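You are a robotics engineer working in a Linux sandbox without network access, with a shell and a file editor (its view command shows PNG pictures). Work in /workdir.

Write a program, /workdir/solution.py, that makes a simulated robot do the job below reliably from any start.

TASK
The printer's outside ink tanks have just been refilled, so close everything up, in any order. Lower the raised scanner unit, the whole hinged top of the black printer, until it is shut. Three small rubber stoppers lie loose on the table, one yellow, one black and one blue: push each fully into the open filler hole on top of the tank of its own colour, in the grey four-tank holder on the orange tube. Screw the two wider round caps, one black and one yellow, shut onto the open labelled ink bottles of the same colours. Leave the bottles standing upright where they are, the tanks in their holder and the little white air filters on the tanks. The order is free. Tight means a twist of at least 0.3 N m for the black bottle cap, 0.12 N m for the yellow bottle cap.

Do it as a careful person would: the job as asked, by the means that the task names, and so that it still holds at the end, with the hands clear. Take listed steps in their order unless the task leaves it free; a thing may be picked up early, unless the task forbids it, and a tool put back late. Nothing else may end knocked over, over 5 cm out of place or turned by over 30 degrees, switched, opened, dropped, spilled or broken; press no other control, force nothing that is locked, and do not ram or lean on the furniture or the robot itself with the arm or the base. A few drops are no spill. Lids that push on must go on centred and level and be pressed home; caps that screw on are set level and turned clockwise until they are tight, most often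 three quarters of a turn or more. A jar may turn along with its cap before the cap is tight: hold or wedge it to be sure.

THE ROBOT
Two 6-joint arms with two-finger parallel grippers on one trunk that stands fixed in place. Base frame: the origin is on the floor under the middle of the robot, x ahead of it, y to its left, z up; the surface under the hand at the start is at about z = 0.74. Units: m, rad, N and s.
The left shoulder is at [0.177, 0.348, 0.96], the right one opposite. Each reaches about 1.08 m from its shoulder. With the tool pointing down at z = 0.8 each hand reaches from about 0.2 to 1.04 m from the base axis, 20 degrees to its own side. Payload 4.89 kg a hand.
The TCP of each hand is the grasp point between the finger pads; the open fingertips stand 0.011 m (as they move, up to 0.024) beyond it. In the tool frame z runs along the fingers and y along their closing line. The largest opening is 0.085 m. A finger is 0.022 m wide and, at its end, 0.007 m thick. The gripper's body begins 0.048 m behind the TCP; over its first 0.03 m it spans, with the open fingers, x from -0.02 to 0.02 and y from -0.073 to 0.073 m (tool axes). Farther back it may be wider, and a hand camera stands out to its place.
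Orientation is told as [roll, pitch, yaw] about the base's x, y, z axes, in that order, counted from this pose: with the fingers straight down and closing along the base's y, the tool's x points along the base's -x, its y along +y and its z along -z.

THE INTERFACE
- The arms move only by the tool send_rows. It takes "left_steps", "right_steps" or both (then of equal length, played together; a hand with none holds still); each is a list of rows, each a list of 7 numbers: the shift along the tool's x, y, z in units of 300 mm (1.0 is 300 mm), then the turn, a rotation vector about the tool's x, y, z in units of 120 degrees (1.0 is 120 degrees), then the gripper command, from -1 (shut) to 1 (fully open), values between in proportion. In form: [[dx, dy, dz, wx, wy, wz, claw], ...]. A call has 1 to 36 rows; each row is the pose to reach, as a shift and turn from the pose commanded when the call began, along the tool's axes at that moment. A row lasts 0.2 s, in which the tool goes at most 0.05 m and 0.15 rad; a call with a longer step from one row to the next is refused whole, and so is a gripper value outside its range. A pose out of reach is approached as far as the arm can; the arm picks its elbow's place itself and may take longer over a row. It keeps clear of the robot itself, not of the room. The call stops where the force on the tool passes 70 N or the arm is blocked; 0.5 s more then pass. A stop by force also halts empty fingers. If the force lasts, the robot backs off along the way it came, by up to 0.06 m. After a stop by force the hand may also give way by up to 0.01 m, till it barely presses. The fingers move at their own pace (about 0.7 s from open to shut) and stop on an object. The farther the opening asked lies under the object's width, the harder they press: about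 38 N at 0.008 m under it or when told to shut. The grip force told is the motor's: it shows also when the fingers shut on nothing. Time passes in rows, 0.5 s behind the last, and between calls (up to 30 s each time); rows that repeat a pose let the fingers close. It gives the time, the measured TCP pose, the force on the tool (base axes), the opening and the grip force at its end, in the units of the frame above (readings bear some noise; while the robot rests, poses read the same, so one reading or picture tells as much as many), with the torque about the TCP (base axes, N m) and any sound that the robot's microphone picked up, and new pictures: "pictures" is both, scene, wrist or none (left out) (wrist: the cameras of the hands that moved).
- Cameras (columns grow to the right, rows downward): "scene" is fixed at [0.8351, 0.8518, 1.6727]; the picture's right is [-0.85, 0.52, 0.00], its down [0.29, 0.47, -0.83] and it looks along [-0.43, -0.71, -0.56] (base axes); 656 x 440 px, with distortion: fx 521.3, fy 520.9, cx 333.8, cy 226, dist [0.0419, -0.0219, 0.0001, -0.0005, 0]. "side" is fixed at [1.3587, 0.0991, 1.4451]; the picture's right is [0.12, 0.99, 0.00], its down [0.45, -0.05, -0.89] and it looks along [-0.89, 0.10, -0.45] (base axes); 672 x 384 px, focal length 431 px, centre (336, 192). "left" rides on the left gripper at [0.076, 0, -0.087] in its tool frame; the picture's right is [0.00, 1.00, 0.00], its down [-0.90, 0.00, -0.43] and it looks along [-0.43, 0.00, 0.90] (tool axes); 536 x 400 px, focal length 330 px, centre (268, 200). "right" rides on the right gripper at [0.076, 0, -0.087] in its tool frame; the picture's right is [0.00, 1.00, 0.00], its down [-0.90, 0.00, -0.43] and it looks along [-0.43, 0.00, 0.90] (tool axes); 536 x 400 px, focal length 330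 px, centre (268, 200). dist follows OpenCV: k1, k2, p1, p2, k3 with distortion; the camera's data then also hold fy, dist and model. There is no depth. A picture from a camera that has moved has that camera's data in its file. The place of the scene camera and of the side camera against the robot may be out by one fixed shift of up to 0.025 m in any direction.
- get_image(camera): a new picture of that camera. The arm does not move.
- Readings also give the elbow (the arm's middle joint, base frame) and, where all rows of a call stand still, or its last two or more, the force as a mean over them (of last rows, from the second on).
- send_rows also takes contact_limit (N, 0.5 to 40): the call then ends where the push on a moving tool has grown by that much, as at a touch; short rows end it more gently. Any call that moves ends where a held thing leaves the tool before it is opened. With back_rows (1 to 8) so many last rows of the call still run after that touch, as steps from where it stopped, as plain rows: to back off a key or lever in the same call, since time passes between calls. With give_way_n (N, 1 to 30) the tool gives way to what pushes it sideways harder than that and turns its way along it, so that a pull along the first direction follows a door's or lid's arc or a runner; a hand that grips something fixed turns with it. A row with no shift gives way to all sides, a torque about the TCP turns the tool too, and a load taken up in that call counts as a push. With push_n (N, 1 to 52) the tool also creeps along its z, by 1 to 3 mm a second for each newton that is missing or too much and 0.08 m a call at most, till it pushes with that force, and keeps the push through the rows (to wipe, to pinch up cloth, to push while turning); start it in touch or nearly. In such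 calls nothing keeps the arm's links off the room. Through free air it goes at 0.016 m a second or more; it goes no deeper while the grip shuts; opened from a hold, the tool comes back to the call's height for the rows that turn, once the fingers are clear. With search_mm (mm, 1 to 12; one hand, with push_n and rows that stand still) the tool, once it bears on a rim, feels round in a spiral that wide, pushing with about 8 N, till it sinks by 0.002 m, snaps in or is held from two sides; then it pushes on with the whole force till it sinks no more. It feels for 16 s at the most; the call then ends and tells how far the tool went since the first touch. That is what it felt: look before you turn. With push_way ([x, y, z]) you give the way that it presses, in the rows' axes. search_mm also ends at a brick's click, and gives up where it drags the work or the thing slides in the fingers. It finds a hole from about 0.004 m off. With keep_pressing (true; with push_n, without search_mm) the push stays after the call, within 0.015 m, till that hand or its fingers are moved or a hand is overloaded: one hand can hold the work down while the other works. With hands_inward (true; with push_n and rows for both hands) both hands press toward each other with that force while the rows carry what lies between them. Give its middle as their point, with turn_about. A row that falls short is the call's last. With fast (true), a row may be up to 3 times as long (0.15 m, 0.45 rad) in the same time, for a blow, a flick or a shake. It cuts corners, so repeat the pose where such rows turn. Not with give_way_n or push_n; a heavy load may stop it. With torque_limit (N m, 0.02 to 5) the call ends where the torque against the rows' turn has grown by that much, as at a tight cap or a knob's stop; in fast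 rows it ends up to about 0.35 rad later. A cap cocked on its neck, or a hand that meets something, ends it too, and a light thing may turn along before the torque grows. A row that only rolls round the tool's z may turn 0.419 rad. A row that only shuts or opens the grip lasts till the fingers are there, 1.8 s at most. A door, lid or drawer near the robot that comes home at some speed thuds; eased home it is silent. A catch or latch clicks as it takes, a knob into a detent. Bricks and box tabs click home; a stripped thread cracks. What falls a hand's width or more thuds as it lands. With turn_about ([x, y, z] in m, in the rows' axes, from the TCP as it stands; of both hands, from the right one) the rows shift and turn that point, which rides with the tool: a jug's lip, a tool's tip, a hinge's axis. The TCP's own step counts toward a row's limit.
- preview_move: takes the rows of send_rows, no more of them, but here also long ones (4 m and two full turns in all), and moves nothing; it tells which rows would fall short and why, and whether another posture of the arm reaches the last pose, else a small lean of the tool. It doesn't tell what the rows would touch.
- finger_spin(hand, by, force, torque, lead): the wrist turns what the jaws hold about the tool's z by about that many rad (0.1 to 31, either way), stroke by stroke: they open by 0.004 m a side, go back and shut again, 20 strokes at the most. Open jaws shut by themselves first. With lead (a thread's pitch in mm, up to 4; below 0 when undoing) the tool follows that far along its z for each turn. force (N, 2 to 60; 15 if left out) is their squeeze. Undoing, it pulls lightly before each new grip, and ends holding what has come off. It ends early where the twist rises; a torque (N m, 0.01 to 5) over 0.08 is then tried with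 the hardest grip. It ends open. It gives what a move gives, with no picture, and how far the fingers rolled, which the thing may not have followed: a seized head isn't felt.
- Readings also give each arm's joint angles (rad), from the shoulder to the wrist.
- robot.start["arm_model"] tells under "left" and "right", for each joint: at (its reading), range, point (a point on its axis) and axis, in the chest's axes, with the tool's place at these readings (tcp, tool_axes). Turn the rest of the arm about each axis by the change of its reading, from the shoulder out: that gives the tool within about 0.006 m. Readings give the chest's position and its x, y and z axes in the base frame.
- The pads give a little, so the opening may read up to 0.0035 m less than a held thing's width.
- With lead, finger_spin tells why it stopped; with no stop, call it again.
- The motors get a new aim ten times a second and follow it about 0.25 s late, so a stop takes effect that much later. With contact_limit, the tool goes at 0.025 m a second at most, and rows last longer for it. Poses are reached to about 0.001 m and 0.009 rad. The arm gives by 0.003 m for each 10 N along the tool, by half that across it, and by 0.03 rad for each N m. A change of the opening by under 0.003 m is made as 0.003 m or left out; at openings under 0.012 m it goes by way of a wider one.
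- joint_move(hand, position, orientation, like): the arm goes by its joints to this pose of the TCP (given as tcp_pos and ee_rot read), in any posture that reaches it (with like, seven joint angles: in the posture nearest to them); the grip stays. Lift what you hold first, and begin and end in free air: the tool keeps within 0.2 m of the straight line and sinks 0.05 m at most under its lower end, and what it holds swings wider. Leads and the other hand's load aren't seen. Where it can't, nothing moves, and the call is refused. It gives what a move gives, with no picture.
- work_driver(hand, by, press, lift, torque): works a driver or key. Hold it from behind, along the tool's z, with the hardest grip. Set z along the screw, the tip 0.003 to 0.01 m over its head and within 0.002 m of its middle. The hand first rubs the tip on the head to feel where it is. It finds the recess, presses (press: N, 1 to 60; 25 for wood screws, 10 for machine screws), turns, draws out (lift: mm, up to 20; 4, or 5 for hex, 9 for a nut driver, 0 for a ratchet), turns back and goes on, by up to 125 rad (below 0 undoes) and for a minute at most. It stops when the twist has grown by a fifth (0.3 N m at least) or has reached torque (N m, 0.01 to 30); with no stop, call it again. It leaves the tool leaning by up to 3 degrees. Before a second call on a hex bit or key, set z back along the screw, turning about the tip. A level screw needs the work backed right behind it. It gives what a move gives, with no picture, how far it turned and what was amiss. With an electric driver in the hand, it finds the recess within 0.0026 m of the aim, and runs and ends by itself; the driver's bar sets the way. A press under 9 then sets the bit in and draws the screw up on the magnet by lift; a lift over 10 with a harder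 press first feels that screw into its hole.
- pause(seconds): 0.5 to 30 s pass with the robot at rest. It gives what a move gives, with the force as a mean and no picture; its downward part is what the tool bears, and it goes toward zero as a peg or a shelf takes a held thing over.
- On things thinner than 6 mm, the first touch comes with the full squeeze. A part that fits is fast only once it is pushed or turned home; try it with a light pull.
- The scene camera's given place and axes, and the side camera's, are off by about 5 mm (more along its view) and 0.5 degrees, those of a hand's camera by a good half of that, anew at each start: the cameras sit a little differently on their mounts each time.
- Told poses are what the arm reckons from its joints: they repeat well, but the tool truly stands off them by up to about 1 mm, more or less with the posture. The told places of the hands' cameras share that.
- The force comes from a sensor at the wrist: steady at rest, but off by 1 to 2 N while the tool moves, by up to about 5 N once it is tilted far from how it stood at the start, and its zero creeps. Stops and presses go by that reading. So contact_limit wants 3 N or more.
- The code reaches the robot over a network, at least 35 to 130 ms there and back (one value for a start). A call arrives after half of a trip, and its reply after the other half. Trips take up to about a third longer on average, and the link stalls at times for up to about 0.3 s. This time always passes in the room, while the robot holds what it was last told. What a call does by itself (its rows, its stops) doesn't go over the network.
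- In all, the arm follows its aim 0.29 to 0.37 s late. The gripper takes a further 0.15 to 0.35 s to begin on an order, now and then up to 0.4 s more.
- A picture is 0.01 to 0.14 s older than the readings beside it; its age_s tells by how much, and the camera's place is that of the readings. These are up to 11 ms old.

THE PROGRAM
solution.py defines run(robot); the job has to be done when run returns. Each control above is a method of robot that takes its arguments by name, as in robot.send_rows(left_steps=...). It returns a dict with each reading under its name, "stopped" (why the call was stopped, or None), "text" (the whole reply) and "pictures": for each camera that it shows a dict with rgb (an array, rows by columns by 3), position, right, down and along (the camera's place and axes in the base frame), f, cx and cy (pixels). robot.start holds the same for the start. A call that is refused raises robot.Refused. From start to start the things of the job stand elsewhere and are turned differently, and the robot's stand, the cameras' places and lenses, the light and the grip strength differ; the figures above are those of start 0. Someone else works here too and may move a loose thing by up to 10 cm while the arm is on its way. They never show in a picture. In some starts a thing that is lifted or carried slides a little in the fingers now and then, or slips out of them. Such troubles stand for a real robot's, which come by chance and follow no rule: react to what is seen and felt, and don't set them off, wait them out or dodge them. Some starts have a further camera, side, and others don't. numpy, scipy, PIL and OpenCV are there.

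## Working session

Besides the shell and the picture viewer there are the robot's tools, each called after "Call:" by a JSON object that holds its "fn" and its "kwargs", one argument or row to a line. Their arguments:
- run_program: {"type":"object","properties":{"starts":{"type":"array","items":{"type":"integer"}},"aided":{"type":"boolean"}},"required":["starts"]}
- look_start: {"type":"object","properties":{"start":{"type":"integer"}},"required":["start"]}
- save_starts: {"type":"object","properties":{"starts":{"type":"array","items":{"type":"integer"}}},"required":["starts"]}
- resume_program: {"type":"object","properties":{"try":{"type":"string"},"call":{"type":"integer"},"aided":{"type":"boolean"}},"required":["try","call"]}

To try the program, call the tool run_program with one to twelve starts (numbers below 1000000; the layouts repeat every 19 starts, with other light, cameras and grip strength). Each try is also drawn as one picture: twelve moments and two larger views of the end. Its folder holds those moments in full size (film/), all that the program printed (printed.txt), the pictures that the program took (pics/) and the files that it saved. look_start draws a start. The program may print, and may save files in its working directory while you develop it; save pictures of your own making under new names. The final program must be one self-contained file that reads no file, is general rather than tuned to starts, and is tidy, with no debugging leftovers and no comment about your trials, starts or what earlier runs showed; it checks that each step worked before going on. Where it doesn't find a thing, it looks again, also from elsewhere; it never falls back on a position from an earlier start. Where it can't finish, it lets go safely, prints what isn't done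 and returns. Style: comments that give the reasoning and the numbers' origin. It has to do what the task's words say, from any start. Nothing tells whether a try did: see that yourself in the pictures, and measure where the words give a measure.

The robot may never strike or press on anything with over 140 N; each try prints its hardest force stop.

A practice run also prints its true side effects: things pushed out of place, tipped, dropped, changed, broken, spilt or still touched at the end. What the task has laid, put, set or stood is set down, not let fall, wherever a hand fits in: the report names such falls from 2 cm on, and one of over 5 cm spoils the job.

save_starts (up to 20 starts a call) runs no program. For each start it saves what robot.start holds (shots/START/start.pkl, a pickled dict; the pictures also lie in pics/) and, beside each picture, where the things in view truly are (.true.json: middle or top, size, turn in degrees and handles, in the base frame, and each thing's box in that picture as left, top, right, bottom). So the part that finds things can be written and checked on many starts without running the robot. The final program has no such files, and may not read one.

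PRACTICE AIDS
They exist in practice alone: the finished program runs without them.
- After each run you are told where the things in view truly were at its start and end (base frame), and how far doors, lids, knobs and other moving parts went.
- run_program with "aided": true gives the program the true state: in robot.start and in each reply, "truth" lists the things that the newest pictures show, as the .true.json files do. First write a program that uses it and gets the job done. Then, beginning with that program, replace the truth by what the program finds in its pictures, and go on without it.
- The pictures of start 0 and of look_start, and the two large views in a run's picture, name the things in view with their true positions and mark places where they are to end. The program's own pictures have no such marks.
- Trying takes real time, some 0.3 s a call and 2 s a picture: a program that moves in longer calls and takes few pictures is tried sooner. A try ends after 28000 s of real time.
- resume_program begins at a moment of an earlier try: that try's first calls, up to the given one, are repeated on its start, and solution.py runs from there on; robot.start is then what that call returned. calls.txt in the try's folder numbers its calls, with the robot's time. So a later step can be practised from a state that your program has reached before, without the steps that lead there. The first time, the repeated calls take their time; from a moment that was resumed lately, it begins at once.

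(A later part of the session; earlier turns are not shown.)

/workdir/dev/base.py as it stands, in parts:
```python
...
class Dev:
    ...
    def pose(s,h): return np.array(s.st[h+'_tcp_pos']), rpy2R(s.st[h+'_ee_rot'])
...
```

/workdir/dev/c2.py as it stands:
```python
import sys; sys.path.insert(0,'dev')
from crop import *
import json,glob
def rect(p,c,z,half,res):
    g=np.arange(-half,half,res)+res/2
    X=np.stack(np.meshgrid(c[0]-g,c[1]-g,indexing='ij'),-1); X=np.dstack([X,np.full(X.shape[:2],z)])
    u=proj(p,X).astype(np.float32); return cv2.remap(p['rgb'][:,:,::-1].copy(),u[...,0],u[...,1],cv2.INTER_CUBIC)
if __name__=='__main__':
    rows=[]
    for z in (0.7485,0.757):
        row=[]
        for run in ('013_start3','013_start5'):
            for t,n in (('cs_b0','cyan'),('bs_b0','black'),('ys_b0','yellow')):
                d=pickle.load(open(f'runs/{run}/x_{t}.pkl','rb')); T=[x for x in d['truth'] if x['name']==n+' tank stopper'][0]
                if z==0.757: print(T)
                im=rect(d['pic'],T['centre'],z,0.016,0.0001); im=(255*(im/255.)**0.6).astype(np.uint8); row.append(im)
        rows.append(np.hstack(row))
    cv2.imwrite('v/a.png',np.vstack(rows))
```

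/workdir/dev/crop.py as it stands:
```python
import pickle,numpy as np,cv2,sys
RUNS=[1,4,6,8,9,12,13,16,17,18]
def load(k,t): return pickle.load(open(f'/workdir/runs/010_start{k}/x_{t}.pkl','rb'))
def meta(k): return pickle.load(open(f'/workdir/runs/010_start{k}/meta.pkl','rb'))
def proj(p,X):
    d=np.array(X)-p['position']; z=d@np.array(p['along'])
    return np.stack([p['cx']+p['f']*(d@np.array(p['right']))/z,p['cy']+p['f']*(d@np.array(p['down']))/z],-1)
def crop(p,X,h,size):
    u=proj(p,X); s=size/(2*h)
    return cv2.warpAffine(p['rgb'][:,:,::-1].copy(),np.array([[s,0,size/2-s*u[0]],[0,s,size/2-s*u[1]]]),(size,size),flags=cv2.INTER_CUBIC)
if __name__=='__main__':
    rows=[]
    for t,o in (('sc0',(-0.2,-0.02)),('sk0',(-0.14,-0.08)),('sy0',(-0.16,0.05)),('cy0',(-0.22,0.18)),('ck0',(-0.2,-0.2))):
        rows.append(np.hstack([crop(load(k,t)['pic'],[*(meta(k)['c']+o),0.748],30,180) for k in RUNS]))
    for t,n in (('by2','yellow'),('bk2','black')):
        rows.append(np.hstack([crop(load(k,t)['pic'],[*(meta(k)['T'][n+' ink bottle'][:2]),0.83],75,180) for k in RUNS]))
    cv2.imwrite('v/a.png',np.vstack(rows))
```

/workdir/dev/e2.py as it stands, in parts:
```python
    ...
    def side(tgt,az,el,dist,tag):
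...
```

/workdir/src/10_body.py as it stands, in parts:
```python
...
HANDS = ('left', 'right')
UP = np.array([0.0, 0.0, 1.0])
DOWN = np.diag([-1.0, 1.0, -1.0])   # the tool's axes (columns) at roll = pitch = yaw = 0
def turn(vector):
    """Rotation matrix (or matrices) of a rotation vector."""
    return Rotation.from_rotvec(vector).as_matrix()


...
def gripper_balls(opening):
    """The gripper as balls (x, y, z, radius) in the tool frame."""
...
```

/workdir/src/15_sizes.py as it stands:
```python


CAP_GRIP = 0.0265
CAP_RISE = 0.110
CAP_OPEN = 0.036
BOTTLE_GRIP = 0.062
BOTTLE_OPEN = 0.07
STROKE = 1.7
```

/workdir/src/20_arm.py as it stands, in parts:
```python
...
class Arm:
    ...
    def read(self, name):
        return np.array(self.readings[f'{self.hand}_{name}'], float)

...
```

```bash
cd /workdir; head -14 runs/015_start5/printed.txt
```

```text
cyan0 p [ 0.3842 -0.0037  0.7998] F [ 0.1 -0.5  0.1] op 0.016 | c [0.38, 0.0, 0.748] [0.74, 0.757] hand [ 0.5  5.6 51.8] tilt 0 yaw -90.0 
cyan1 p [ 0.3833 -0.0031  0.7736] F [-0.1  0.6  2.4] op 0.016 | c [0.38, 0.0, 0.748] [0.74, 0.757] hand [ 0.2  4.5 25.6] tilt 0 yaw -90.0 
cyan2 p [ 0.3833 -0.003   0.7737] F [-0.2  0.1  0.1] op 0.0035 | c [0.38, 0.0, 0.748] [0.74, 0.757] hand [ 0.3  4.5 25.7] tilt 1 yaw -95.0 
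cyan3 p [ 0.6019 -0.0017  0.8898] F [-0.2  0.1 -0.1] op 0.0035 | c [0.599, 0.002, 0.864] [0.856, 0.873] hand [-0.5  4.7 25.8] tilt 1 yaw -95.0 
cyan4 p [ 0.6049 -0.0055  0.8642] F [-0.4 -0.1  0.1] op 0.004 | c [0.602, -0.002, 0.839] [0.83, 0.847] hand [-0.3  4.5 25.2] tilt 1 yaw -95.0 
cyan5 p [ 0.6055 -0.0058  0.8503] F [ 0.1 -0.4 -0.1] op 0.004 | c [0.602, -0.002, 0.825] [0.817, 0.834] hand [-0.2  5.2 25.3] tilt 1 yaw -95.0 ['heard: snap']
cyan6 p [ 0.6062 -0.0068  0.8501] F [-0.9  0.1  2.4] op 0.004 | c [0.603, -0.003, 0.825] [0.816, 0.833] hand [-0.3  5.1 25.1] tilt 0 yaw -95.0 
cyan7 p [ 0.6049 -0.0057  0.853 ] F [ 0.4 -0.3  0.6] op 0.012 | c [0.601, -0.002, 0.825] [0.817, 0.834] hand [ 0.1  5.3 28. ] tilt 1 yaw -95.0 
cyan8 p [ 0.6039 -0.0048  0.8892] F [ 0.   0.  -0.2] op 0.012 | c [0.602, -0.002, 0.825] [0.816, 0.833] hand [-0.6  3.3 64.2] tilt 0 yaw -95.0 
black0 p [ 0.4346 -0.0644  0.7997] F [0.2 0.1 0.1] op 0.016 | c [0.44, -0.06, 0.748] [0.74, 0.757] hand [-3.6  6.4 51.6] tilt 0 yaw -90.0 
black1 p [ 0.436  -0.0643  0.774 ] F [-0.1 -0.2  0.7] op 0.016 | c [0.44, -0.06, 0.749] [0.74, 0.757] hand [-2.1  5.7 25. ] tilt 0 yaw -90.0 
black2 p [ 0.4358 -0.0644  0.7743] F [1.5 0.6 2.2] op 0.0035 | c [0.438, -0.061, 0.749] [0.74, 0.757] hand [-0.8  4.1 25.3] tilt 2 yaw -65.0 
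black3 p [ 0.558  -0.0027  0.89  ] F [ 0.3 -0.2  0.2] op 0.0035 | c [0.561, 0.0, 0.864] [0.855, 0.873] hand [-0.3  4.1 26. ] tilt 2 yaw -85.0 
black4 p [ 0.5558 -0.005   0.8637] F [ 0.1 -0.7 -0.1] op 0.004 | c [0.559, -0.002, 0.838] [0.829, 0.847] hand [-0.2  4.4 25.7] tilt 2 yaw -85.0 
```

```bash
cd /workdir && cat > dev/c3.py <<'E'
import sys; sys.path.insert(0,'dev')
from c2 import *
rows=[]
for k in (12,6,17):
    c=meta(k)['c']
    rows.append(np.hstack([(255*(rect(load(k,t)['pic'],c,0.822,0.05,0.00026)[:384,:384]/255.)**0.7).astype(np.uint8) for t in ('t1','t2','t5','t6','t7')]))
cv2.imwrite('v/a.png',np.vstack(rows))
E
python dev/c3.py
```

```text
(no output)
```

View /workdir/v/a.png

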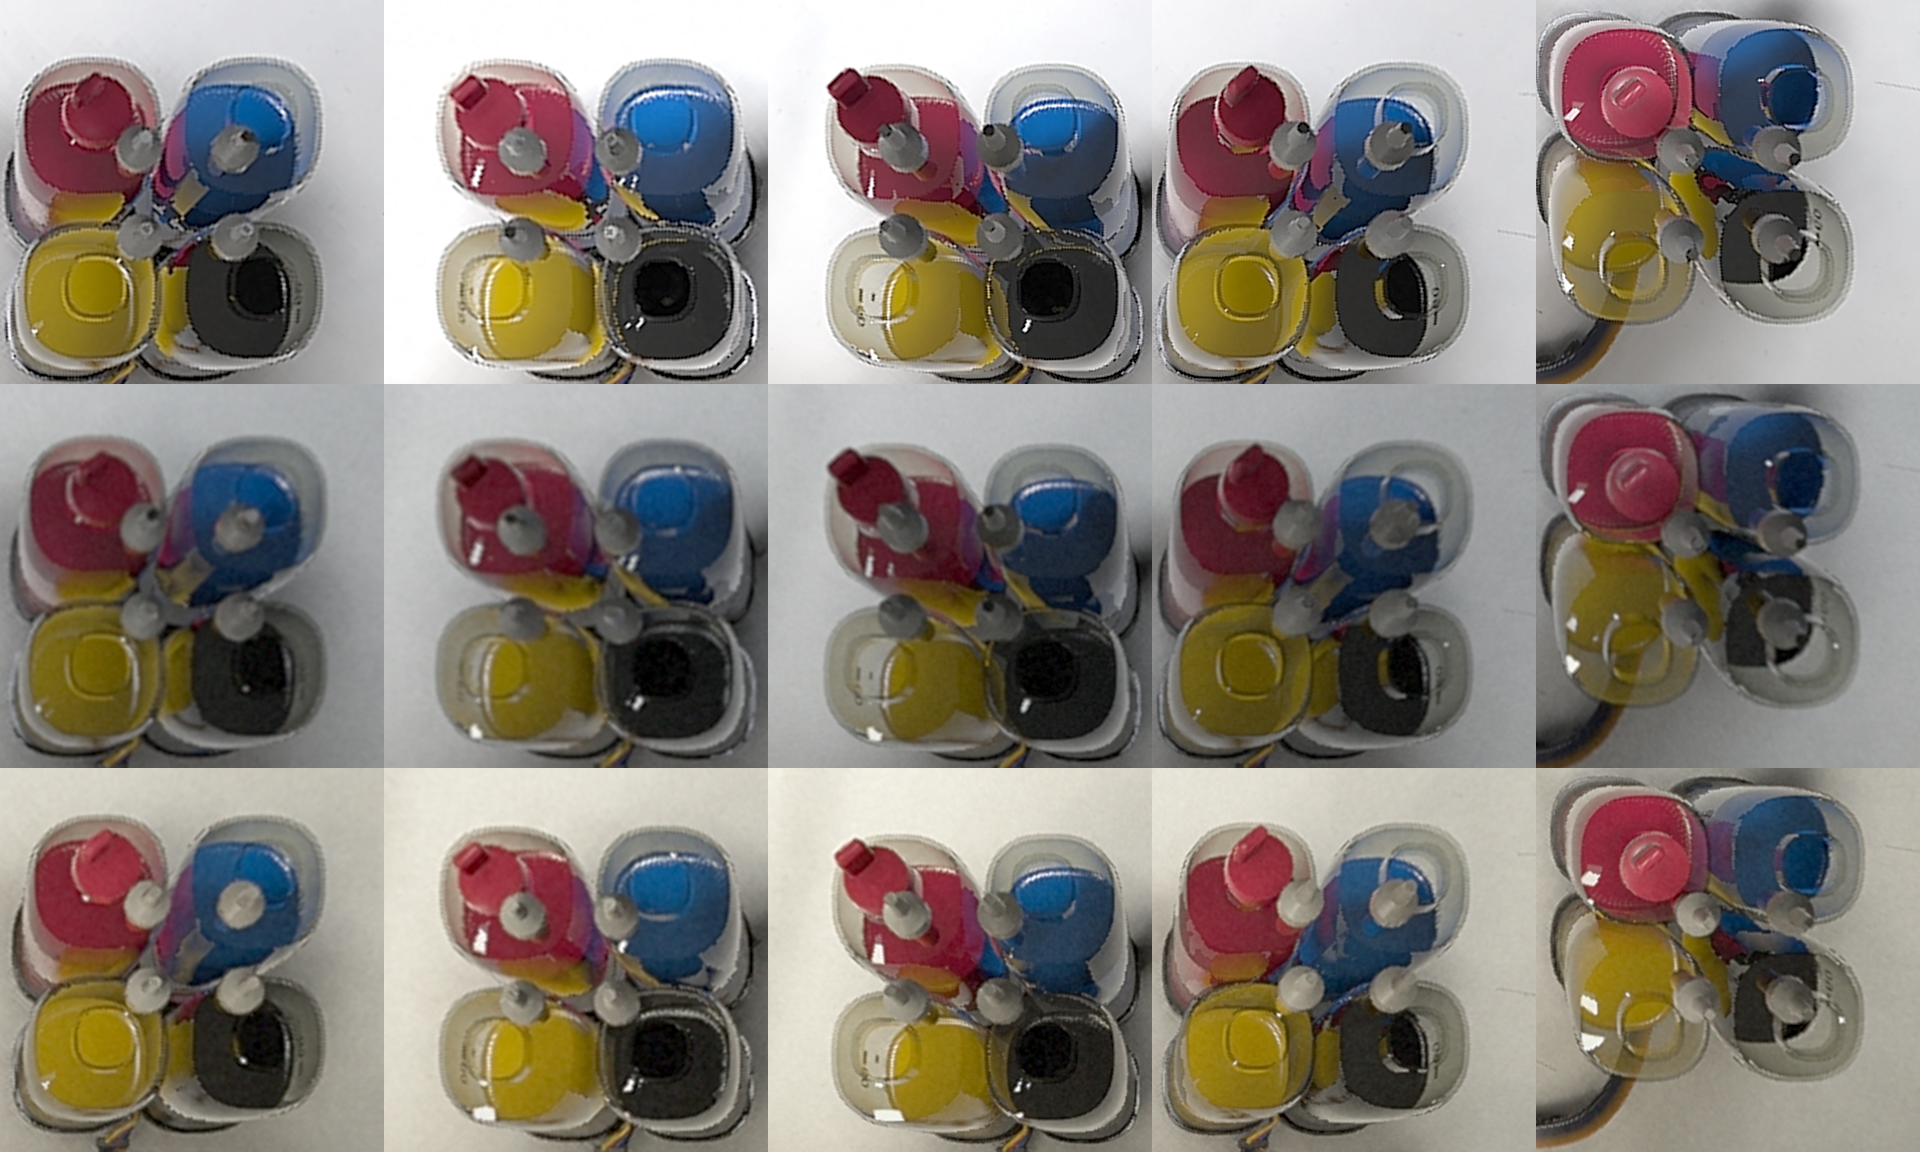

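```bash
cd /workdir && cat > src/40_view.py <<'E'


class View:
    """A hand camera's picture, with the pose of the tool that it rode on."""

    def __init__(self, picture, place, tool, opening, mount):
        self.f, self.centre = picture['f'], np.array([picture['cx'], picture['cy']])
        self.place, self.tool, self.opening = place, tool, opening
        self.told = np.array(picture['position']), np.array([picture[k] for k in ('right', 'down', 'along')]).T
        self.remount(mount)
        # The table is the pale grey that fills most of the picture: it sets the white balance.
        rgb = np.asarray(picture['rgb'], np.float32) + 1
        light = rgb.mean(2)
        pale = (np.ptp(rgb, axis=2) < 0.35 * light) & (light >= np.percentile(light, 50))
        grey = np.median(rgb[pale], 0) if pale.sum() > 500 else np.full(3, light.mean())
        self.rgb = (rgb / grey).astype(np.float32)
        self.tints = {}

    def remount(self, mount):
        """Apply the camera's mounting error: a shift and a small turn, both in the tool frame."""
        self.position = self.told[0] + self.tool @ mount[:3]
        self.axes = turn(self.tool @ mount[3:]) @ self.told[1]

    def project(self, points):
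        local = (np.asarray(points) - self.position) @ self.axes
        return self.centre + self.f * local[..., :2] / np.maximum(local[..., 2:], 1e-3)

    def on_level(self, pixels, z):
        """Where the rays through these pixels meet the level plane at height z."""
        pixels = np.asarray(pixels, float)
        rays = np.concatenate([(pixels - self.centre) / self.f, np.ones_like(pixels[..., :1])], -1) @ self.axes.T
        return self.position + rays * ((z - self.position[2]) / rays[..., 2:])

    def pixel_size(self, point):
        return float((point - self.position) @ self.axes[:, 2]) / self.f

    def sample(self, image, points, outside=0.0):
        """The image's values at a grid of points in the room."""
        pixels = self.project(points).astype(np.float32)
        return cv2.remap(image, pixels[..., 0], pixels[..., 1], cv2.INTER_LINEAR, borderValue=(outside,) * 3)

    def clear(self):
        """1 where the picture shows the room, 0 where the hand's own fingers may be."""
        mask = np.ones(self.rgb.shape[:2], np.float32)
        for *middle, radius in gripper_balls(self.opening):
            if middle[2] > -0.06:
                point = self.place + self.tool @ middle
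                u, v = self.project(point)
                cv2.circle(mask, (int(u), int(v)), int((radius + 0.005) / self.pixel_size(point)), 0, -1)
        return mask

    def tint(self, colour):
        """How strongly each pixel has this colour: about 0 on the table, 0.5 to 1 on a thing."""
        if colour not in self.tints:
            light = cv2.GaussianBlur(self.rgb.mean(2), (0, 0), 1.5)
            # Closing wipes out everything narrower than a bottle and leaves the table's own shading.
            width = int(np.clip(0.055 * self.f / max(self.position[2] - 0.8, 0.1), 31, 121)) | 1
            ground = cv2.blur(cv2.morphologyEx(light, cv2.MORPH_CLOSE, np.ones((width, width))), (9, 9))
            r, g, b = np.moveaxis(self.rgb / np.maximum(ground, 0.25)[..., None], 2, 0)
            total = 0.5 + (r + g + b) / 6
            self.tints = {'cyan': (b - r) / total,
                          'magenta': (r - g - np.maximum(g - b, 0)) / total,
                          'yellow': (np.minimum(r, g) - b - 0.5 * np.maximum(r - g, 0)) / total,
                          'black': 1 - np.maximum(np.maximum(r, g), b) - 0.5 * (np.maximum(np.maximum(r, g), b) - np.minimum(np.minimum(r, g), b))}
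        return self.tints[colour]


def level_grid(middle, half, step, z):
    """Points on a level plane round a middle; rows run along x, columns along y."""
    xs, ys = (m + np.arange(-round(h / step), round(h / step) + 1) * step for m, h in zip(middle, np.broadcast_to(half, 2)))
    return np.dstack([*np.meshgrid(xs, ys, indexing='ij'), np.full((len(xs), len(ys)), z)])
E
cat > dev/vis.py <<'E'
import sys,pickle,time,types,glob; sys.path.insert(0,'/workdir/dev')
for f in sorted(glob.glob('/workdir/src/*.py')): exec(open(f).read())
np.set_printoptions(precision=4,suppress=True,linewidth=200)
RUNS=[1,4,6,8,9,12,13,16,17,18]
def meta(k): return pickle.load(open(f'/workdir/runs/010_start{k}/meta.pkl','rb'))
def mkview(d,mount=np.zeros(6)):
    st=d['st']; p=d['pic']
    h=min(HANDS,key=lambda h:np.linalg.norm(np.array(st[h+'_tcp_pos'])-p['position']))
    return View(p,np.array(st[h+'_tcp_pos']),Rotation.from_euler('xyz',st[h+'_ee_rot']).as_matrix()@DOWN,st[h+'_opening'],mount)
def view(k,t,mount=np.zeros(6)): return mkview(pickle.load(open(f'/workdir/runs/010_start{k}/x_{t}.pkl','rb')),mount)
def show(v): return (np.clip(v.rgb[:,:,::-1]*0.65,0,1)*255).astype(np.uint8)
E
cat > dev/v1.py <<'E'
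exec(open('/workdir/dev/vis.py').read())
rows=[]
for k,t in ((6,'s2'),(6,'s3'),(12,'s0'),(17,'s3')):
    v=view(k,t); m=v.clear()
    rows.append(np.hstack([show(v)]+[np.dstack([(np.clip(v.tint(c),0,1)*255*(0.5+0.5*m)).astype(np.uint8)]*3) for c in ('black','yellow','cyan')]))
cv2.imwrite('v/a.png',cv2.resize(np.vstack(rows),None,fx=0.9,fy=0.9,interpolation=cv2.INTER_AREA))
E
python dev/v1.py
```

```text
(no output)
```

View /workdir/v/a.png

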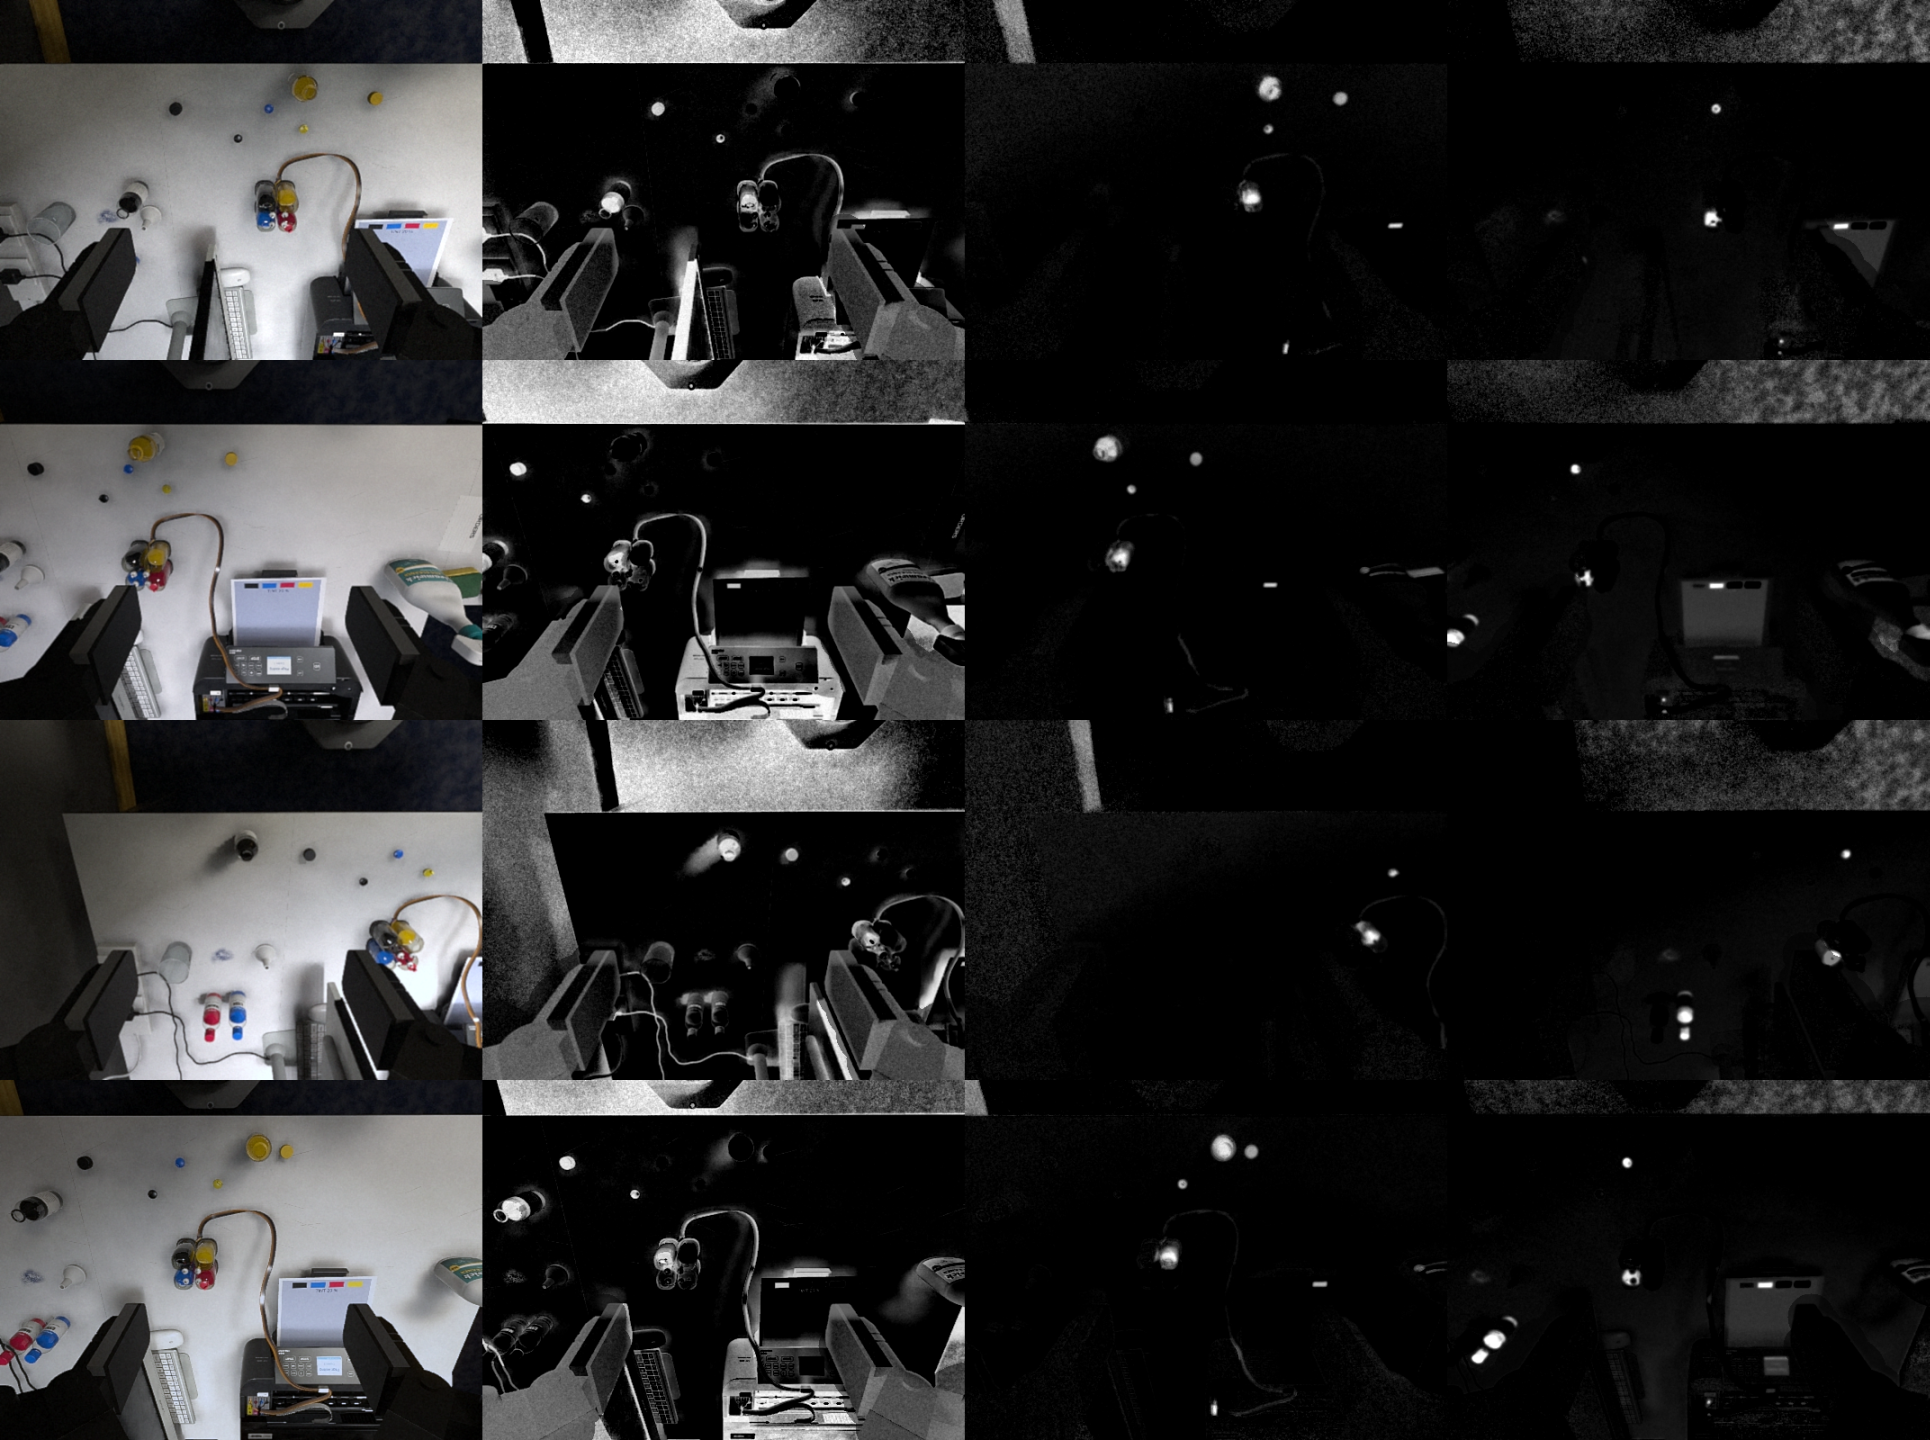

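```bash
cd /workdir && cat > src/50_find.py <<'E'


def circle(radius, z, count=24):
    angles = np.arange(count) * 2 * np.pi / count
    return np.c_[radius * np.cos(angles), radius * np.sin(angles), np.full(count, z)]


# The loose things as convex parts, each a set of corners; the origin is under their middle, and a
# stopper's tab stands on its +x side.
SHAPES = {
    'stopper': [np.r_[circle(0.0070, 0), circle(0.0075, 0.006)], np.r_[circle(0.009, 0.006), circle(0.009, 0.0085)],
                np.array([(TAB_OFFSET + x, y, z) for x in (-0.0015, 0.0015) for y in (-0.004, 0.004) for z in (0.0085, 0.017)])],
    'cap': [np.r_[circle(0.012, 0), circle(0.012, 0.016)]],
}
COMPASS = circle(1, 0, 32)[:, :2]


def blobs(view, colour, top):
    """Outlines (pixels) of the small things of this colour that lie free on the table."""
    tint = cv2.GaussianBlur(view.tint(colour), (0, 0), 0.7)
    clear, light, found = view.clear(), view.rgb.mean(2), []
    # Shadows tint the table too, so several thresholds are tried.
    for level in ((0.35, 0.5, 0.65) if colour == 'black' else (0.17, 0.3, 0.45)):
        for contour in cv2.findContours((tint > level).astype(np.uint8), cv2.RETR_LIST, cv2.CHAIN_APPROX_NONE)[0]:
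            if len(contour) < 12 or cv2.contourArea(contour, oriented=True) > 0:   # a speck or a hole
                continue
            points = contour[:, 0].astype(float)
            middle = view.on_level(points.mean(0), top + 0.008)
            if middle[0] < 0 or view.pixel_size(middle) <= 0 or any(np.linalg.norm(middle - m) < 0.006 for m, _ in found):
                continue
            widths = np.ptp(view.on_level(points, top + 0.008)[:, :2] @ COMPASS.T, axis=0)
            if not (0.008 < widths.min() < 0.03 and widths.max() < 0.045):
                continue
            # Each point is then moved to where the tint falls fastest, which a shadow does not shift.
            points = ndimage.gaussian_filter1d(points, 1.5, axis=0, mode='wrap')
            along = np.roll(points, -1, 0) - np.roll(points, 1, 0)
            normals = along[:, ::-1] * [-1, 1] / (np.linalg.norm(along, axis=1, keepdims=True) + 1e-9)
            steps = np.arange(-4, 5.1, 0.25)
            across = (points[:, None] + normals[:, None] * steps[:, None]).astype(np.float32)
            profiles, seen, bright = (cv2.remap(image, across[..., 0], across[..., 1], cv2.INTER_CUBIC) for image in (tint, clear, light))
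            fall = np.maximum(profiles[:, :-6] - profiles[:, 6:], 1e-3) ** 4
            points += normals * ((fall * steps[3:-3]).sum(1) / fall.sum(1))[:, None]
            on_table = (profiles[:, -1] < 0.5 * np.median(profiles[:, 4])) & (bright[:, -1] > 0.3) & (seen[:, -1] > 0.5)
            if on_table.mean() > 0.75:
                found.append((middle, points))
    return [points for _, points in found]


def outline_misses(view, outline, shape, place, rotation):
    """How far (m) each point of an outline lies outside the silhouette of a shape in this pose."""
    reach = outline @ COMPASS.T
    misses = [(reach - (view.project(place + part @ rotation.T) @ COMPASS.T).max(0)).max(1) for part in shape]
    return np.min(misses, 0) * view.pixel_size(place)


def loose_things(views, colour, top):
    """The stoppers and caps of a colour in these views: (kind, place, number of views that show it)."""
    sightings = []
    for view in views:
        for outline in blobs(view, colour, top):
            flat = view.on_level(outline, top + 0.008)[:, :2]
            widths = np.ptp(flat @ COMPASS.T, axis=0)
            sightings.append(((flat.min(0) + flat.max(0)) / 2, widths.min(), widths.max()))
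    things = []
    while sightings:
        group = [s for s in sightings if np.linalg.norm(s[0] - sightings[0][0]) < 0.014]
        sightings = [s for s in sightings if np.linalg.norm(s[0] - sightings[0][0]) >= 0.014]
        narrow, wide = np.median([s[1:] for s in group], axis=0)
        things.append((narrow, wide, np.mean([s[0] for s in group], 0), len(group)))
    return things


def disc_means(views, colour, grid, radius):
    """For each grid point the tint within a radius of it, as the mean over the views that show it."""
    step = grid[1, 0, 0] - grid[0, 0, 0]
    size = int(radius / step) * 2 + 1
    disc = cv2.getStructuringElement(cv2.MORPH_ELLIPSE, (size, size)).astype(np.float32)
    total, count = np.zeros(grid.shape[:2]), np.zeros(grid.shape[:2])
    for view in views:
        tint, seen = (cv2.filter2D(view.sample(image, grid), -1, disc / disc.sum())
                      for image in (np.clip(view.tint(colour), 0, 0.7), view.clear()))
        total += tint * (seen > 0.95)
        count += seen > 0.95
    return total / np.maximum(count, 1), count


TANK_CORNERS = {'black': (-1, -1), 'yellow': (-1, 1), 'cyan': (1, -1), 'magenta': (1, 1)}


def find_tanks(views, top):
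    """The middle and the turn of the holder: where all four inks stand in their square."""
    grid = level_grid((0.55, 0), (0.35, 0.7), 0.002, top + TANK_INK)
    maps = {colour: disc_means(views, colour, grid, 0.012)[0] for colour in TANK_CORNERS}
    best = (0, None, 0)
    for angle in np.radians(np.arange(0, 360, 6)):
        product = 1
        for colour, corner in TANK_CORNERS.items():
            shift = turn(angle * UP)[:2, :2] @ corner * TANK_SPACING / 2 / 0.002
            product = product * cv2.warpAffine(maps[colour], np.c_[np.eye(2), -shift[::-1]], grid.shape[1::-1])
        i = np.unravel_index(product.argmax(), product.shape)
        if product[i] > best[0]:
            best = (product[i], grid[i][:2], angle)
    return best[0] ** 0.25, best[1], best[2]


def bottle_places(views, colour, top):
    """Likely places of a bottle, best first: a round ink surface with another colour all around it."""
    grid = level_grid((0.5, 0), (0.35, 0.7), 0.002, top + BOTTLE_INK)
    inner, count = disc_means(views, colour, grid, 0.017)
    outer = disc_means(views, colour, grid, 0.036)[0]
    score = (inner - (outer * 36 ** 2 - inner * 17 ** 2) / (36 ** 2 - 17 ** 2) * 0.6) * (count > 0)
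    peaks = np.argwhere((score == ndimage.maximum_filter(score, 15)) & (score > 0.15))
    return sorted(((score[i, j], grid[i, j, :2], count[i, j]) for i, j in peaks), key=lambda peak: -peak[0])
E
cat >> src/15_sizes.py <<'E'
TAB_OFFSET = 0.0045
TANK_INK = 0.062
TANK_SPACING = 0.0445
BOTTLE_INK = 0.07
E
cat > dev/v2.py <<'E'
exec(open('/workdir/dev/vis.py').read())
for k in RUNS:
    m=meta(k); c=m['c']; V=[view(k,t) for t in ('s0','s2','s3','s1')]; t0=time.time()
    s,p,a=find_tanks(V,0.74); print(k,'tanks %.2f'%s,((p-c)*1000).round(),np.degrees(a).round())
    for col in ('black','yellow'):
        print('   bottle',col,[('%.2f'%s,((p-m['T'][col+' ink bottle'][:2])*1000).round().astype(int).tolist(),int(n)) for s,p,n in bottle_places(V,col,0.74)[:4]])
    for col in ('black','yellow','cyan'):
        print('   ',col,[('%.0f/%.0f'%(a*1e3,b*1e3),((p-c)*1000).round().astype(int).tolist(),n) for a,b,p,n in loose_things(V,col,0.74)])
print(time.time()-t0)
E
python dev/v2.py
```

```text
1 tanks 0.60 [-8. -6.] 6.0
   bottle black [('0.81', [217, -215], 1), ('0.81', [333, -181], 1), ('0.75', [-127, 139], 2), ('0.75', [-127, 119], 2)]
   bottle yellow [('0.59', [1, -6], 2), ('0.57', [-149, -932], 1), ('0.39', [115, -394], 3), ('0.29', [-157, -770], 2)]
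    black [('18/39', [46, -293], 1), ('16/20', [-142, -83], 3), ('12/15', [-197, -32], 1), ('24/33', [-200, -204], 3), ('12/32', [66, 235], 1), ('19/43', [-41, -23], 1), ('16/34', [69, 209], 2), ('14/41', [19, 31], 1), ('14/29', [97, 798], 1), ('25/34', [-209, 884], 1), ('26/41', [270, -82], 1)]
    yellow [('16/18', [-161, 47], 4), ('33/39', [-10, 40], 1), ('13/30', [63, 360], 1), ('23/26', [-219, 176], 3), ('13/33', [66, 335], 2), ('17/22', [26, 551], 1), ('12/18', [25, 535], 1), ('15/25', [-98, 882], 1)]
    cyan [('13/29', [157, -347], 1), ('16/17', [-201, -23], 3), ('12/14', [448, 189], 1), ('14/35', [64, 279], 1), ('21/34', [171, -347], 1), ('14/38', [68, 253], 2), ('25/40', [-172, 890], 1)]
4 tanks 0.58 [-8.  0.] 0.0
   bottle black [('0.82', [208, -232], 1), ('0.82', [148, 1116], 1), ('0.72', [248, -256], 1), ('0.68', [100, -234], 1)]
   bottle yellow [('0.55', [0, -1], 3), ('0.32', [28, -125], 4), ('0.21', [92, 199], 2), ('0.18', [62, 535], 1)]
    black [('12/27', [262, -346], 1), ('17/18', [-142, -80], 3), ('23/32', [-201, -203], 3), ('18/29', [237, -522], 1), ('11/38', [100, -551], 1), ('14/33', [66, 245], 1), ('15/45', [-69, 22], 2), ('18/45', [225, 436], 1), ('25/32', [477, -112], 1), ('14/33', [67, 225], 1), ('13/38', [20, 36], 1), ('39/48', [100, 805], 1), ('9/31', [80, 771], 1), ('14/33', [68, 211], 1), ('16/43', [10, 549], 1)]
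    yellow [('30/41', [-13, 51], 1), ('13/32', [63, 372], 1), ('16/18', [-160, 50], 3), ('23/27', [-221, 180], 3), ('13/32', [64, 352], 1), ('16/23', [20, 565], 1), ('14/32', [64, 338], 1), ('13/18', [21, 545], 1)]
    cyan [('16/18', [-202, -19], 3), ('15/30', [171, -341], 2), ('13/35', [65, 288], 1), ('11/14', [450, 139], 1), ('14/37', [66, 270], 1), ('14/37', [66, 256], 1)]
6 tanks 0.58 [-12.   0.] 0.0
   bottle black [('0.82', [118, 1003], 1), ('0.82', [188, -305], 1), ('0.82', [188, -297], 1), ('0.82', [190, -299], 1)]
   bottle yellow [('0.60', [-107, -561], 1), ('0.59', [-5, 3], 3), ('0.32', [-113, -399], 2), ('0.32', [-57, -561], 1)]
    black [('16/18', [-142, -79], 3), ('23/27', [-202, -199], 3), ('18/38', [17, -35], 1), ('17/39', [-40, 24], 1), ('16/36', [-36, -288], 2), ('13/32', [68, 223], 1), ('13/41', [14, 41], 2), ('24/33', [-214, 891], 1)]
    yellow [('16/18', [-162, 52], 4), ('14/32', [69, 369], 1), ('22/26', [-221, 182], 3), ('12/31', [66, 342], 2), ('17/23', [26, 560], 1), ('15/20', [26, 542], 1), ('13/23', [-102, 890], 1), ('12/28', [-253, 51], 1)]
    cyan [('17/33', [166, -341], 2), ('16/18', [-202, -18], 3), ('12/16', [473, 198], 1), ('14/36', [70, 286], 1), ('11/15', [464, 127], 1), ('13/36', [68, 261], 2), ('24/38', [-177, 898], 1), ('29/44', [48, -60], 1)]
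8 tanks 0.61 [-12.  -4.] 0.0
   bottle black [('0.78', [-158, -159], 2), ('0.78', [-172, 307], 1), ('0.78', [-172, 327], 1), ('0.78', [-172, 329], 1)]
   bottle yellow [('0.58', [-2, -2], 3), ('0.47', [-182, -604], 1), ('0.34', [84, 34], 3), ('0.26', [-192, -444], 2)]
    black [('13/27', [275, -404], 1), ('16/31', [269, -329], 1), ('19/30', [57, -281], 1), ('16/19', [-142, -83], 4), ('24/30', [-202, -202], 3), ('15/38', [175, -437], 1), ('14/34', [66, 235], 2), ('14/37', [-62, 6], 1), ('15/23', [-221, 168], 1), ('28/44', [419, -211], 1), ('16/20', [266, -126], 1), ('16/34', [66, 217], 1), ('10/30', [481, 93], 1), ('11/33', [76, 771], 1)]
    yellow [('16/17', [-162, 48], 3), ('23/26', [-222, 178], 3), ('14/33', [62, 350], 2), ('16/20', [21, 552], 1), ('10/25', [-130, 0], 1)]
    cyan [('13/31', [160, -349], 2), ('17/18', [-202, -22], 3), ('15/37', [64, 279], 2), ('14/37', [64, 261], 1)]
9 tanks 0.60 [-12.   4.] 0.0
   bottle black [('0.82', [245, 1013], 1), ('0.82', [245, 1015], 1), ('0.82', [245, 1017], 1), ('0.82', [245, 1019], 1)]
   bottle yellow [('0.56', [-319, -704], 1), ('0.53', [-1, 0], 3), ('0.35', [1, -156], 4), ('0.33', [-271, -704], 1)]
    black [('15/29', [276, -345], 1), ('26/49', [178, -423], 1), ('14/47', [18, -490], 1), ('15/18', [-143, -76], 3), ('23/27', [-202, -196], 3), ('15/34', [69, 219], 1), ('15/41', [15, 37], 2), ('25/34', [-213, 885], 1), ('20/26', [258, -78], 1)]
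    yellow [('15/17', [-162, 53], 4), ('17/20', [-37, 17], 1), ('14/32', [65, 371], 1), ('23/25', [-221, 181], 3), ('14/33', [65, 338], 2), ('18/23', [26, 554], 1), ('14/20', [26, 537], 1), ('10/26', [-54, 189], 1), ('15/24', [-102, 883], 1)]
    cyan [('16/30', [163, -338], 2), ('16/17', [-202, -16], 3), ('23/44', [291, -340], 1), ('14/35', [67, 288], 1), ('15/35', [67, 261], 1), ('25/40', [-176, 891], 1), ('29/45', [49, -63], 1)]
12 tanks 0.53 [-12.   2.] 0.0
   bottle black [('0.79', [-171, 46], 2), ('0.79', [353, 1052], 1), ('0.78', [311, 1050], 1), ('0.78', [-183, 208], 2)]
   bottle yellow [('0.63', [-340, -784], 1), ('0.60', [-4, 0], 2), ('0.58', [-334, -944], 1), ('0.32', [-242, -944], 1)]
    black [('16/19', [-141, -79], 3), ('23/28', [-200, -199], 3), ('19/43', [432, -202], 1), ('36/42', [4, 5], 1), ('16/34', [66, 225], 1), ('14/37', [8, 42], 2), ('11/33', [-100, 697], 1), ('25/35', [-221, 890], 1)]
    yellow [('15/17', [-162, 52], 4), ('15/26', [-30, 10], 1), ('13/32', [75, 366], 1), ('13/30', [-82, 408], 1), ('23/26', [-222, 181], 3), ('15/34', [62, 343], 2), ('19/23', [24, 561], 1), ('15/20', [23, 542], 1), ('15/25', [-110, 888], 1)]
    cyan [('16/34', [167, -347], 1), ('16/17', [-200, -19], 3), ('11/15', [468, 130], 1), ('21/35', [164, -333], 1), ('14/34', [65, 261], 2), ('26/40', [-185, 896], 1), ('28/45', [46, -58], 1)]
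13 tanks 0.57 [-6.  0.] 6.0
   bottle black [('0.82', [208, 927], 1), ('0.82', [208, 929], 1), ('0.82', [210, 929], 1), ('0.82', [210, 931], 1)]
   bottle yellow [('0.58', [4, -1], 3), ('0.57', [-264, -385], 1), ('0.55', [-250, -545], 1), ('0.35', [-198, -545], 1)]
    black [('20/39', [186, -436], 1), ('22/47', [183, -377], 1), ('18/46', [54, -292], 1), ('17/19', [-138, -81], 3), ('23/33', [-195, -201], 3), ('14/33', [70, 222], 1), ('14/43', [19, 40], 2), ('15/33', [-118, -213], 1), ('24/32', [-212, 884], 1), ('16/49', [262, 596], 1)]
    yellow [('15/18', [-157, 50], 4), ('14/33', [69, 361], 1), ('22/24', [-216, 180], 3), ('13/31', [68, 341], 2), ('18/23', [25, 554], 1), ('14/20', [28, 540], 1), ('13/22', [-102, 883], 1), ('17/43', [-98, 31], 1)]
    cyan [('16/34', [164, -346], 1), ('15/18', [-197, -21], 3), ('20/34', [173, -335], 1), ('11/13', [462, 128], 1), ('14/36', [71, 260], 2), ('23/38', [-176, 891], 1), ('29/46', [56, -58], 1)]
16 tanks 0.56 [-8.  0.] 0.0
   bottle black [('0.81', [248, 962], 1), ('0.81', [-288, -60], 2), ('0.78', [-304, 438], 1), ('0.77', [-288, -270], 1)]
   bottle yellow [('0.59', [-272, -624], 1), ('0.55', [0, 2], 4), ('0.33', [96, -78], 4), ('0.32', [-176, -624], 1)]
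    black [('14/30', [304, -424], 1), ('16/18', [-140, -77], 3), ('23/30', [-200, -198], 3), ('36/42', [3, 10], 1), ('11/19', [-143, 97], 1), ('14/33', [74, 225], 1), ('16/34', [-118, -210], 1), ('11/17', [-86, 25], 1), ('25/33', [-214, 892], 1), ('16/43', [17, 40], 1)]
    yellow [('14/17', [-160, 53], 4), ('17/27', [-31, 17], 1), ('14/33', [73, 373], 1), ('22/25', [-219, 182], 3), ('13/33', [71, 344], 2), ('19/23', [31, 562], 1), ('16/21', [32, 543], 1), ('14/23', [-103, 891], 1), ('12/30', [-145, 110], 1)]
    cyan [('17/32', [169, -339], 2), ('16/17', [-200, -17], 3), ('14/17', [490, 204], 1), ('11/15', [482, 129], 1), ('14/36', [73, 261], 2), ('19/48', [13, 564], 1), ('24/39', [-177, 899], 1), ('29/46', [55, -61], 1)]
17 tanks 0.56 [-14.   4.] 0.0
   bottle black [('0.82', [-187, -80], 1), ('0.82', [-187, -78], 1), ('0.82', [-187, -76], 1), ('0.79', [281, 892], 1)]
   bottle yellow [('0.57', [-2, 3], 3), ('0.49', [-70, -711], 1), ('0.32', [194, -101], 3), ('0.28', [-78, -551], 2)]
    black [('16/29', [272, -403], 1), ('14/25', [267, -331], 1), ('18/48', [227, 140], 1), ('16/20', [55, -277], 1), ('15/32', [47, 46], 1), ('16/18', [-144, -76], 4), ('23/28', [-203, -197], 3), ('17/31', [229, -516], 1), ('11/37', [98, -537], 1), ('13/31', [63, 246], 1), ('15/22', [259, -121], 1), ('15/33', [64, 224], 2), ('11/32', [-133, -263], 1), ('14/44', [-77, 25], 1), ('10/26', [468, 89], 1), ('25/39', [351, 157], 1), ('16/45', [96, 810], 1), ('9/32', [76, 768], 1), ('16/43', [14, 46], 1)]
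    yellow [('13/22', [-43, 12], 1), ('32/41', [-14, 52], 1), ('15/17', [-163, 54], 3), ('14/32', [61, 348], 2), ('16/25', [20, 563], 1), ('22/25', [-220, 183], 2), ('15/18', [21, 549], 1)]
    cyan [('15/17', [-203, -16], 4), ('14/29', [161, -332], 2), ('15/38', [62, 292], 1), ('11/22', [445, 152], 1), ('13/36', [63, 268], 2), ('11/14', [442, 96], 1), ('28/40', [42, -43], 1)]
18 tanks 0.60 [-6. -4.] 6.0
   bottle black [('0.56', [332, 891], 1), ('0.56', [368, 903], 1), ('0.55', [234, 849], 1), ('0.54', [0, -3], 3)]
   bottle yellow [('0.60', [1, 3], 3), ('0.37', [141, -291], 3), ('0.18', [179, 379], 1), ('0.16', [207, 31], 3)]
    black [('15/26', [262, -359], 1), ('21/35', [50, -294], 1), ('17/19', [-141, -81], 3), ('23/27', [-201, -201], 3), ('14/33', [67, 231], 2), ('21/46', [-38, 17], 1), ('18/43', [-37, -26], 1), ('27/48', [224, 427], 2), ('16/41', [22, 38], 1), ('13/32', [-102, -157], 1), ('18/31', [14, 547], 2), ('18/41', [104, 812], 1), ('14/33', [70, 212], 1)]
    yellow [('10/21', [-37, 8], 1), ('16/18', [-160, 51], 4), ('30/41', [-12, 43], 1), ('13/32', [64, 358], 2), ('23/28', [-219, 181], 3), ('18/38', [36, 696], 1), ('16/22', [24, 564], 1), ('14/32', [66, 337], 1), ('14/23', [-96, 894], 1)]
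    cyan [('12/31', [163, -350], 1), ('16/18', [-201, -21], 3), ('14/36', [66, 275], 2), ('10/12', [450, 128], 1), ('18/34', [174, -335], 1), ('21/49', [42, 588], 1), ('14/35', [68, 255], 1)]
1.3474438190460205
```

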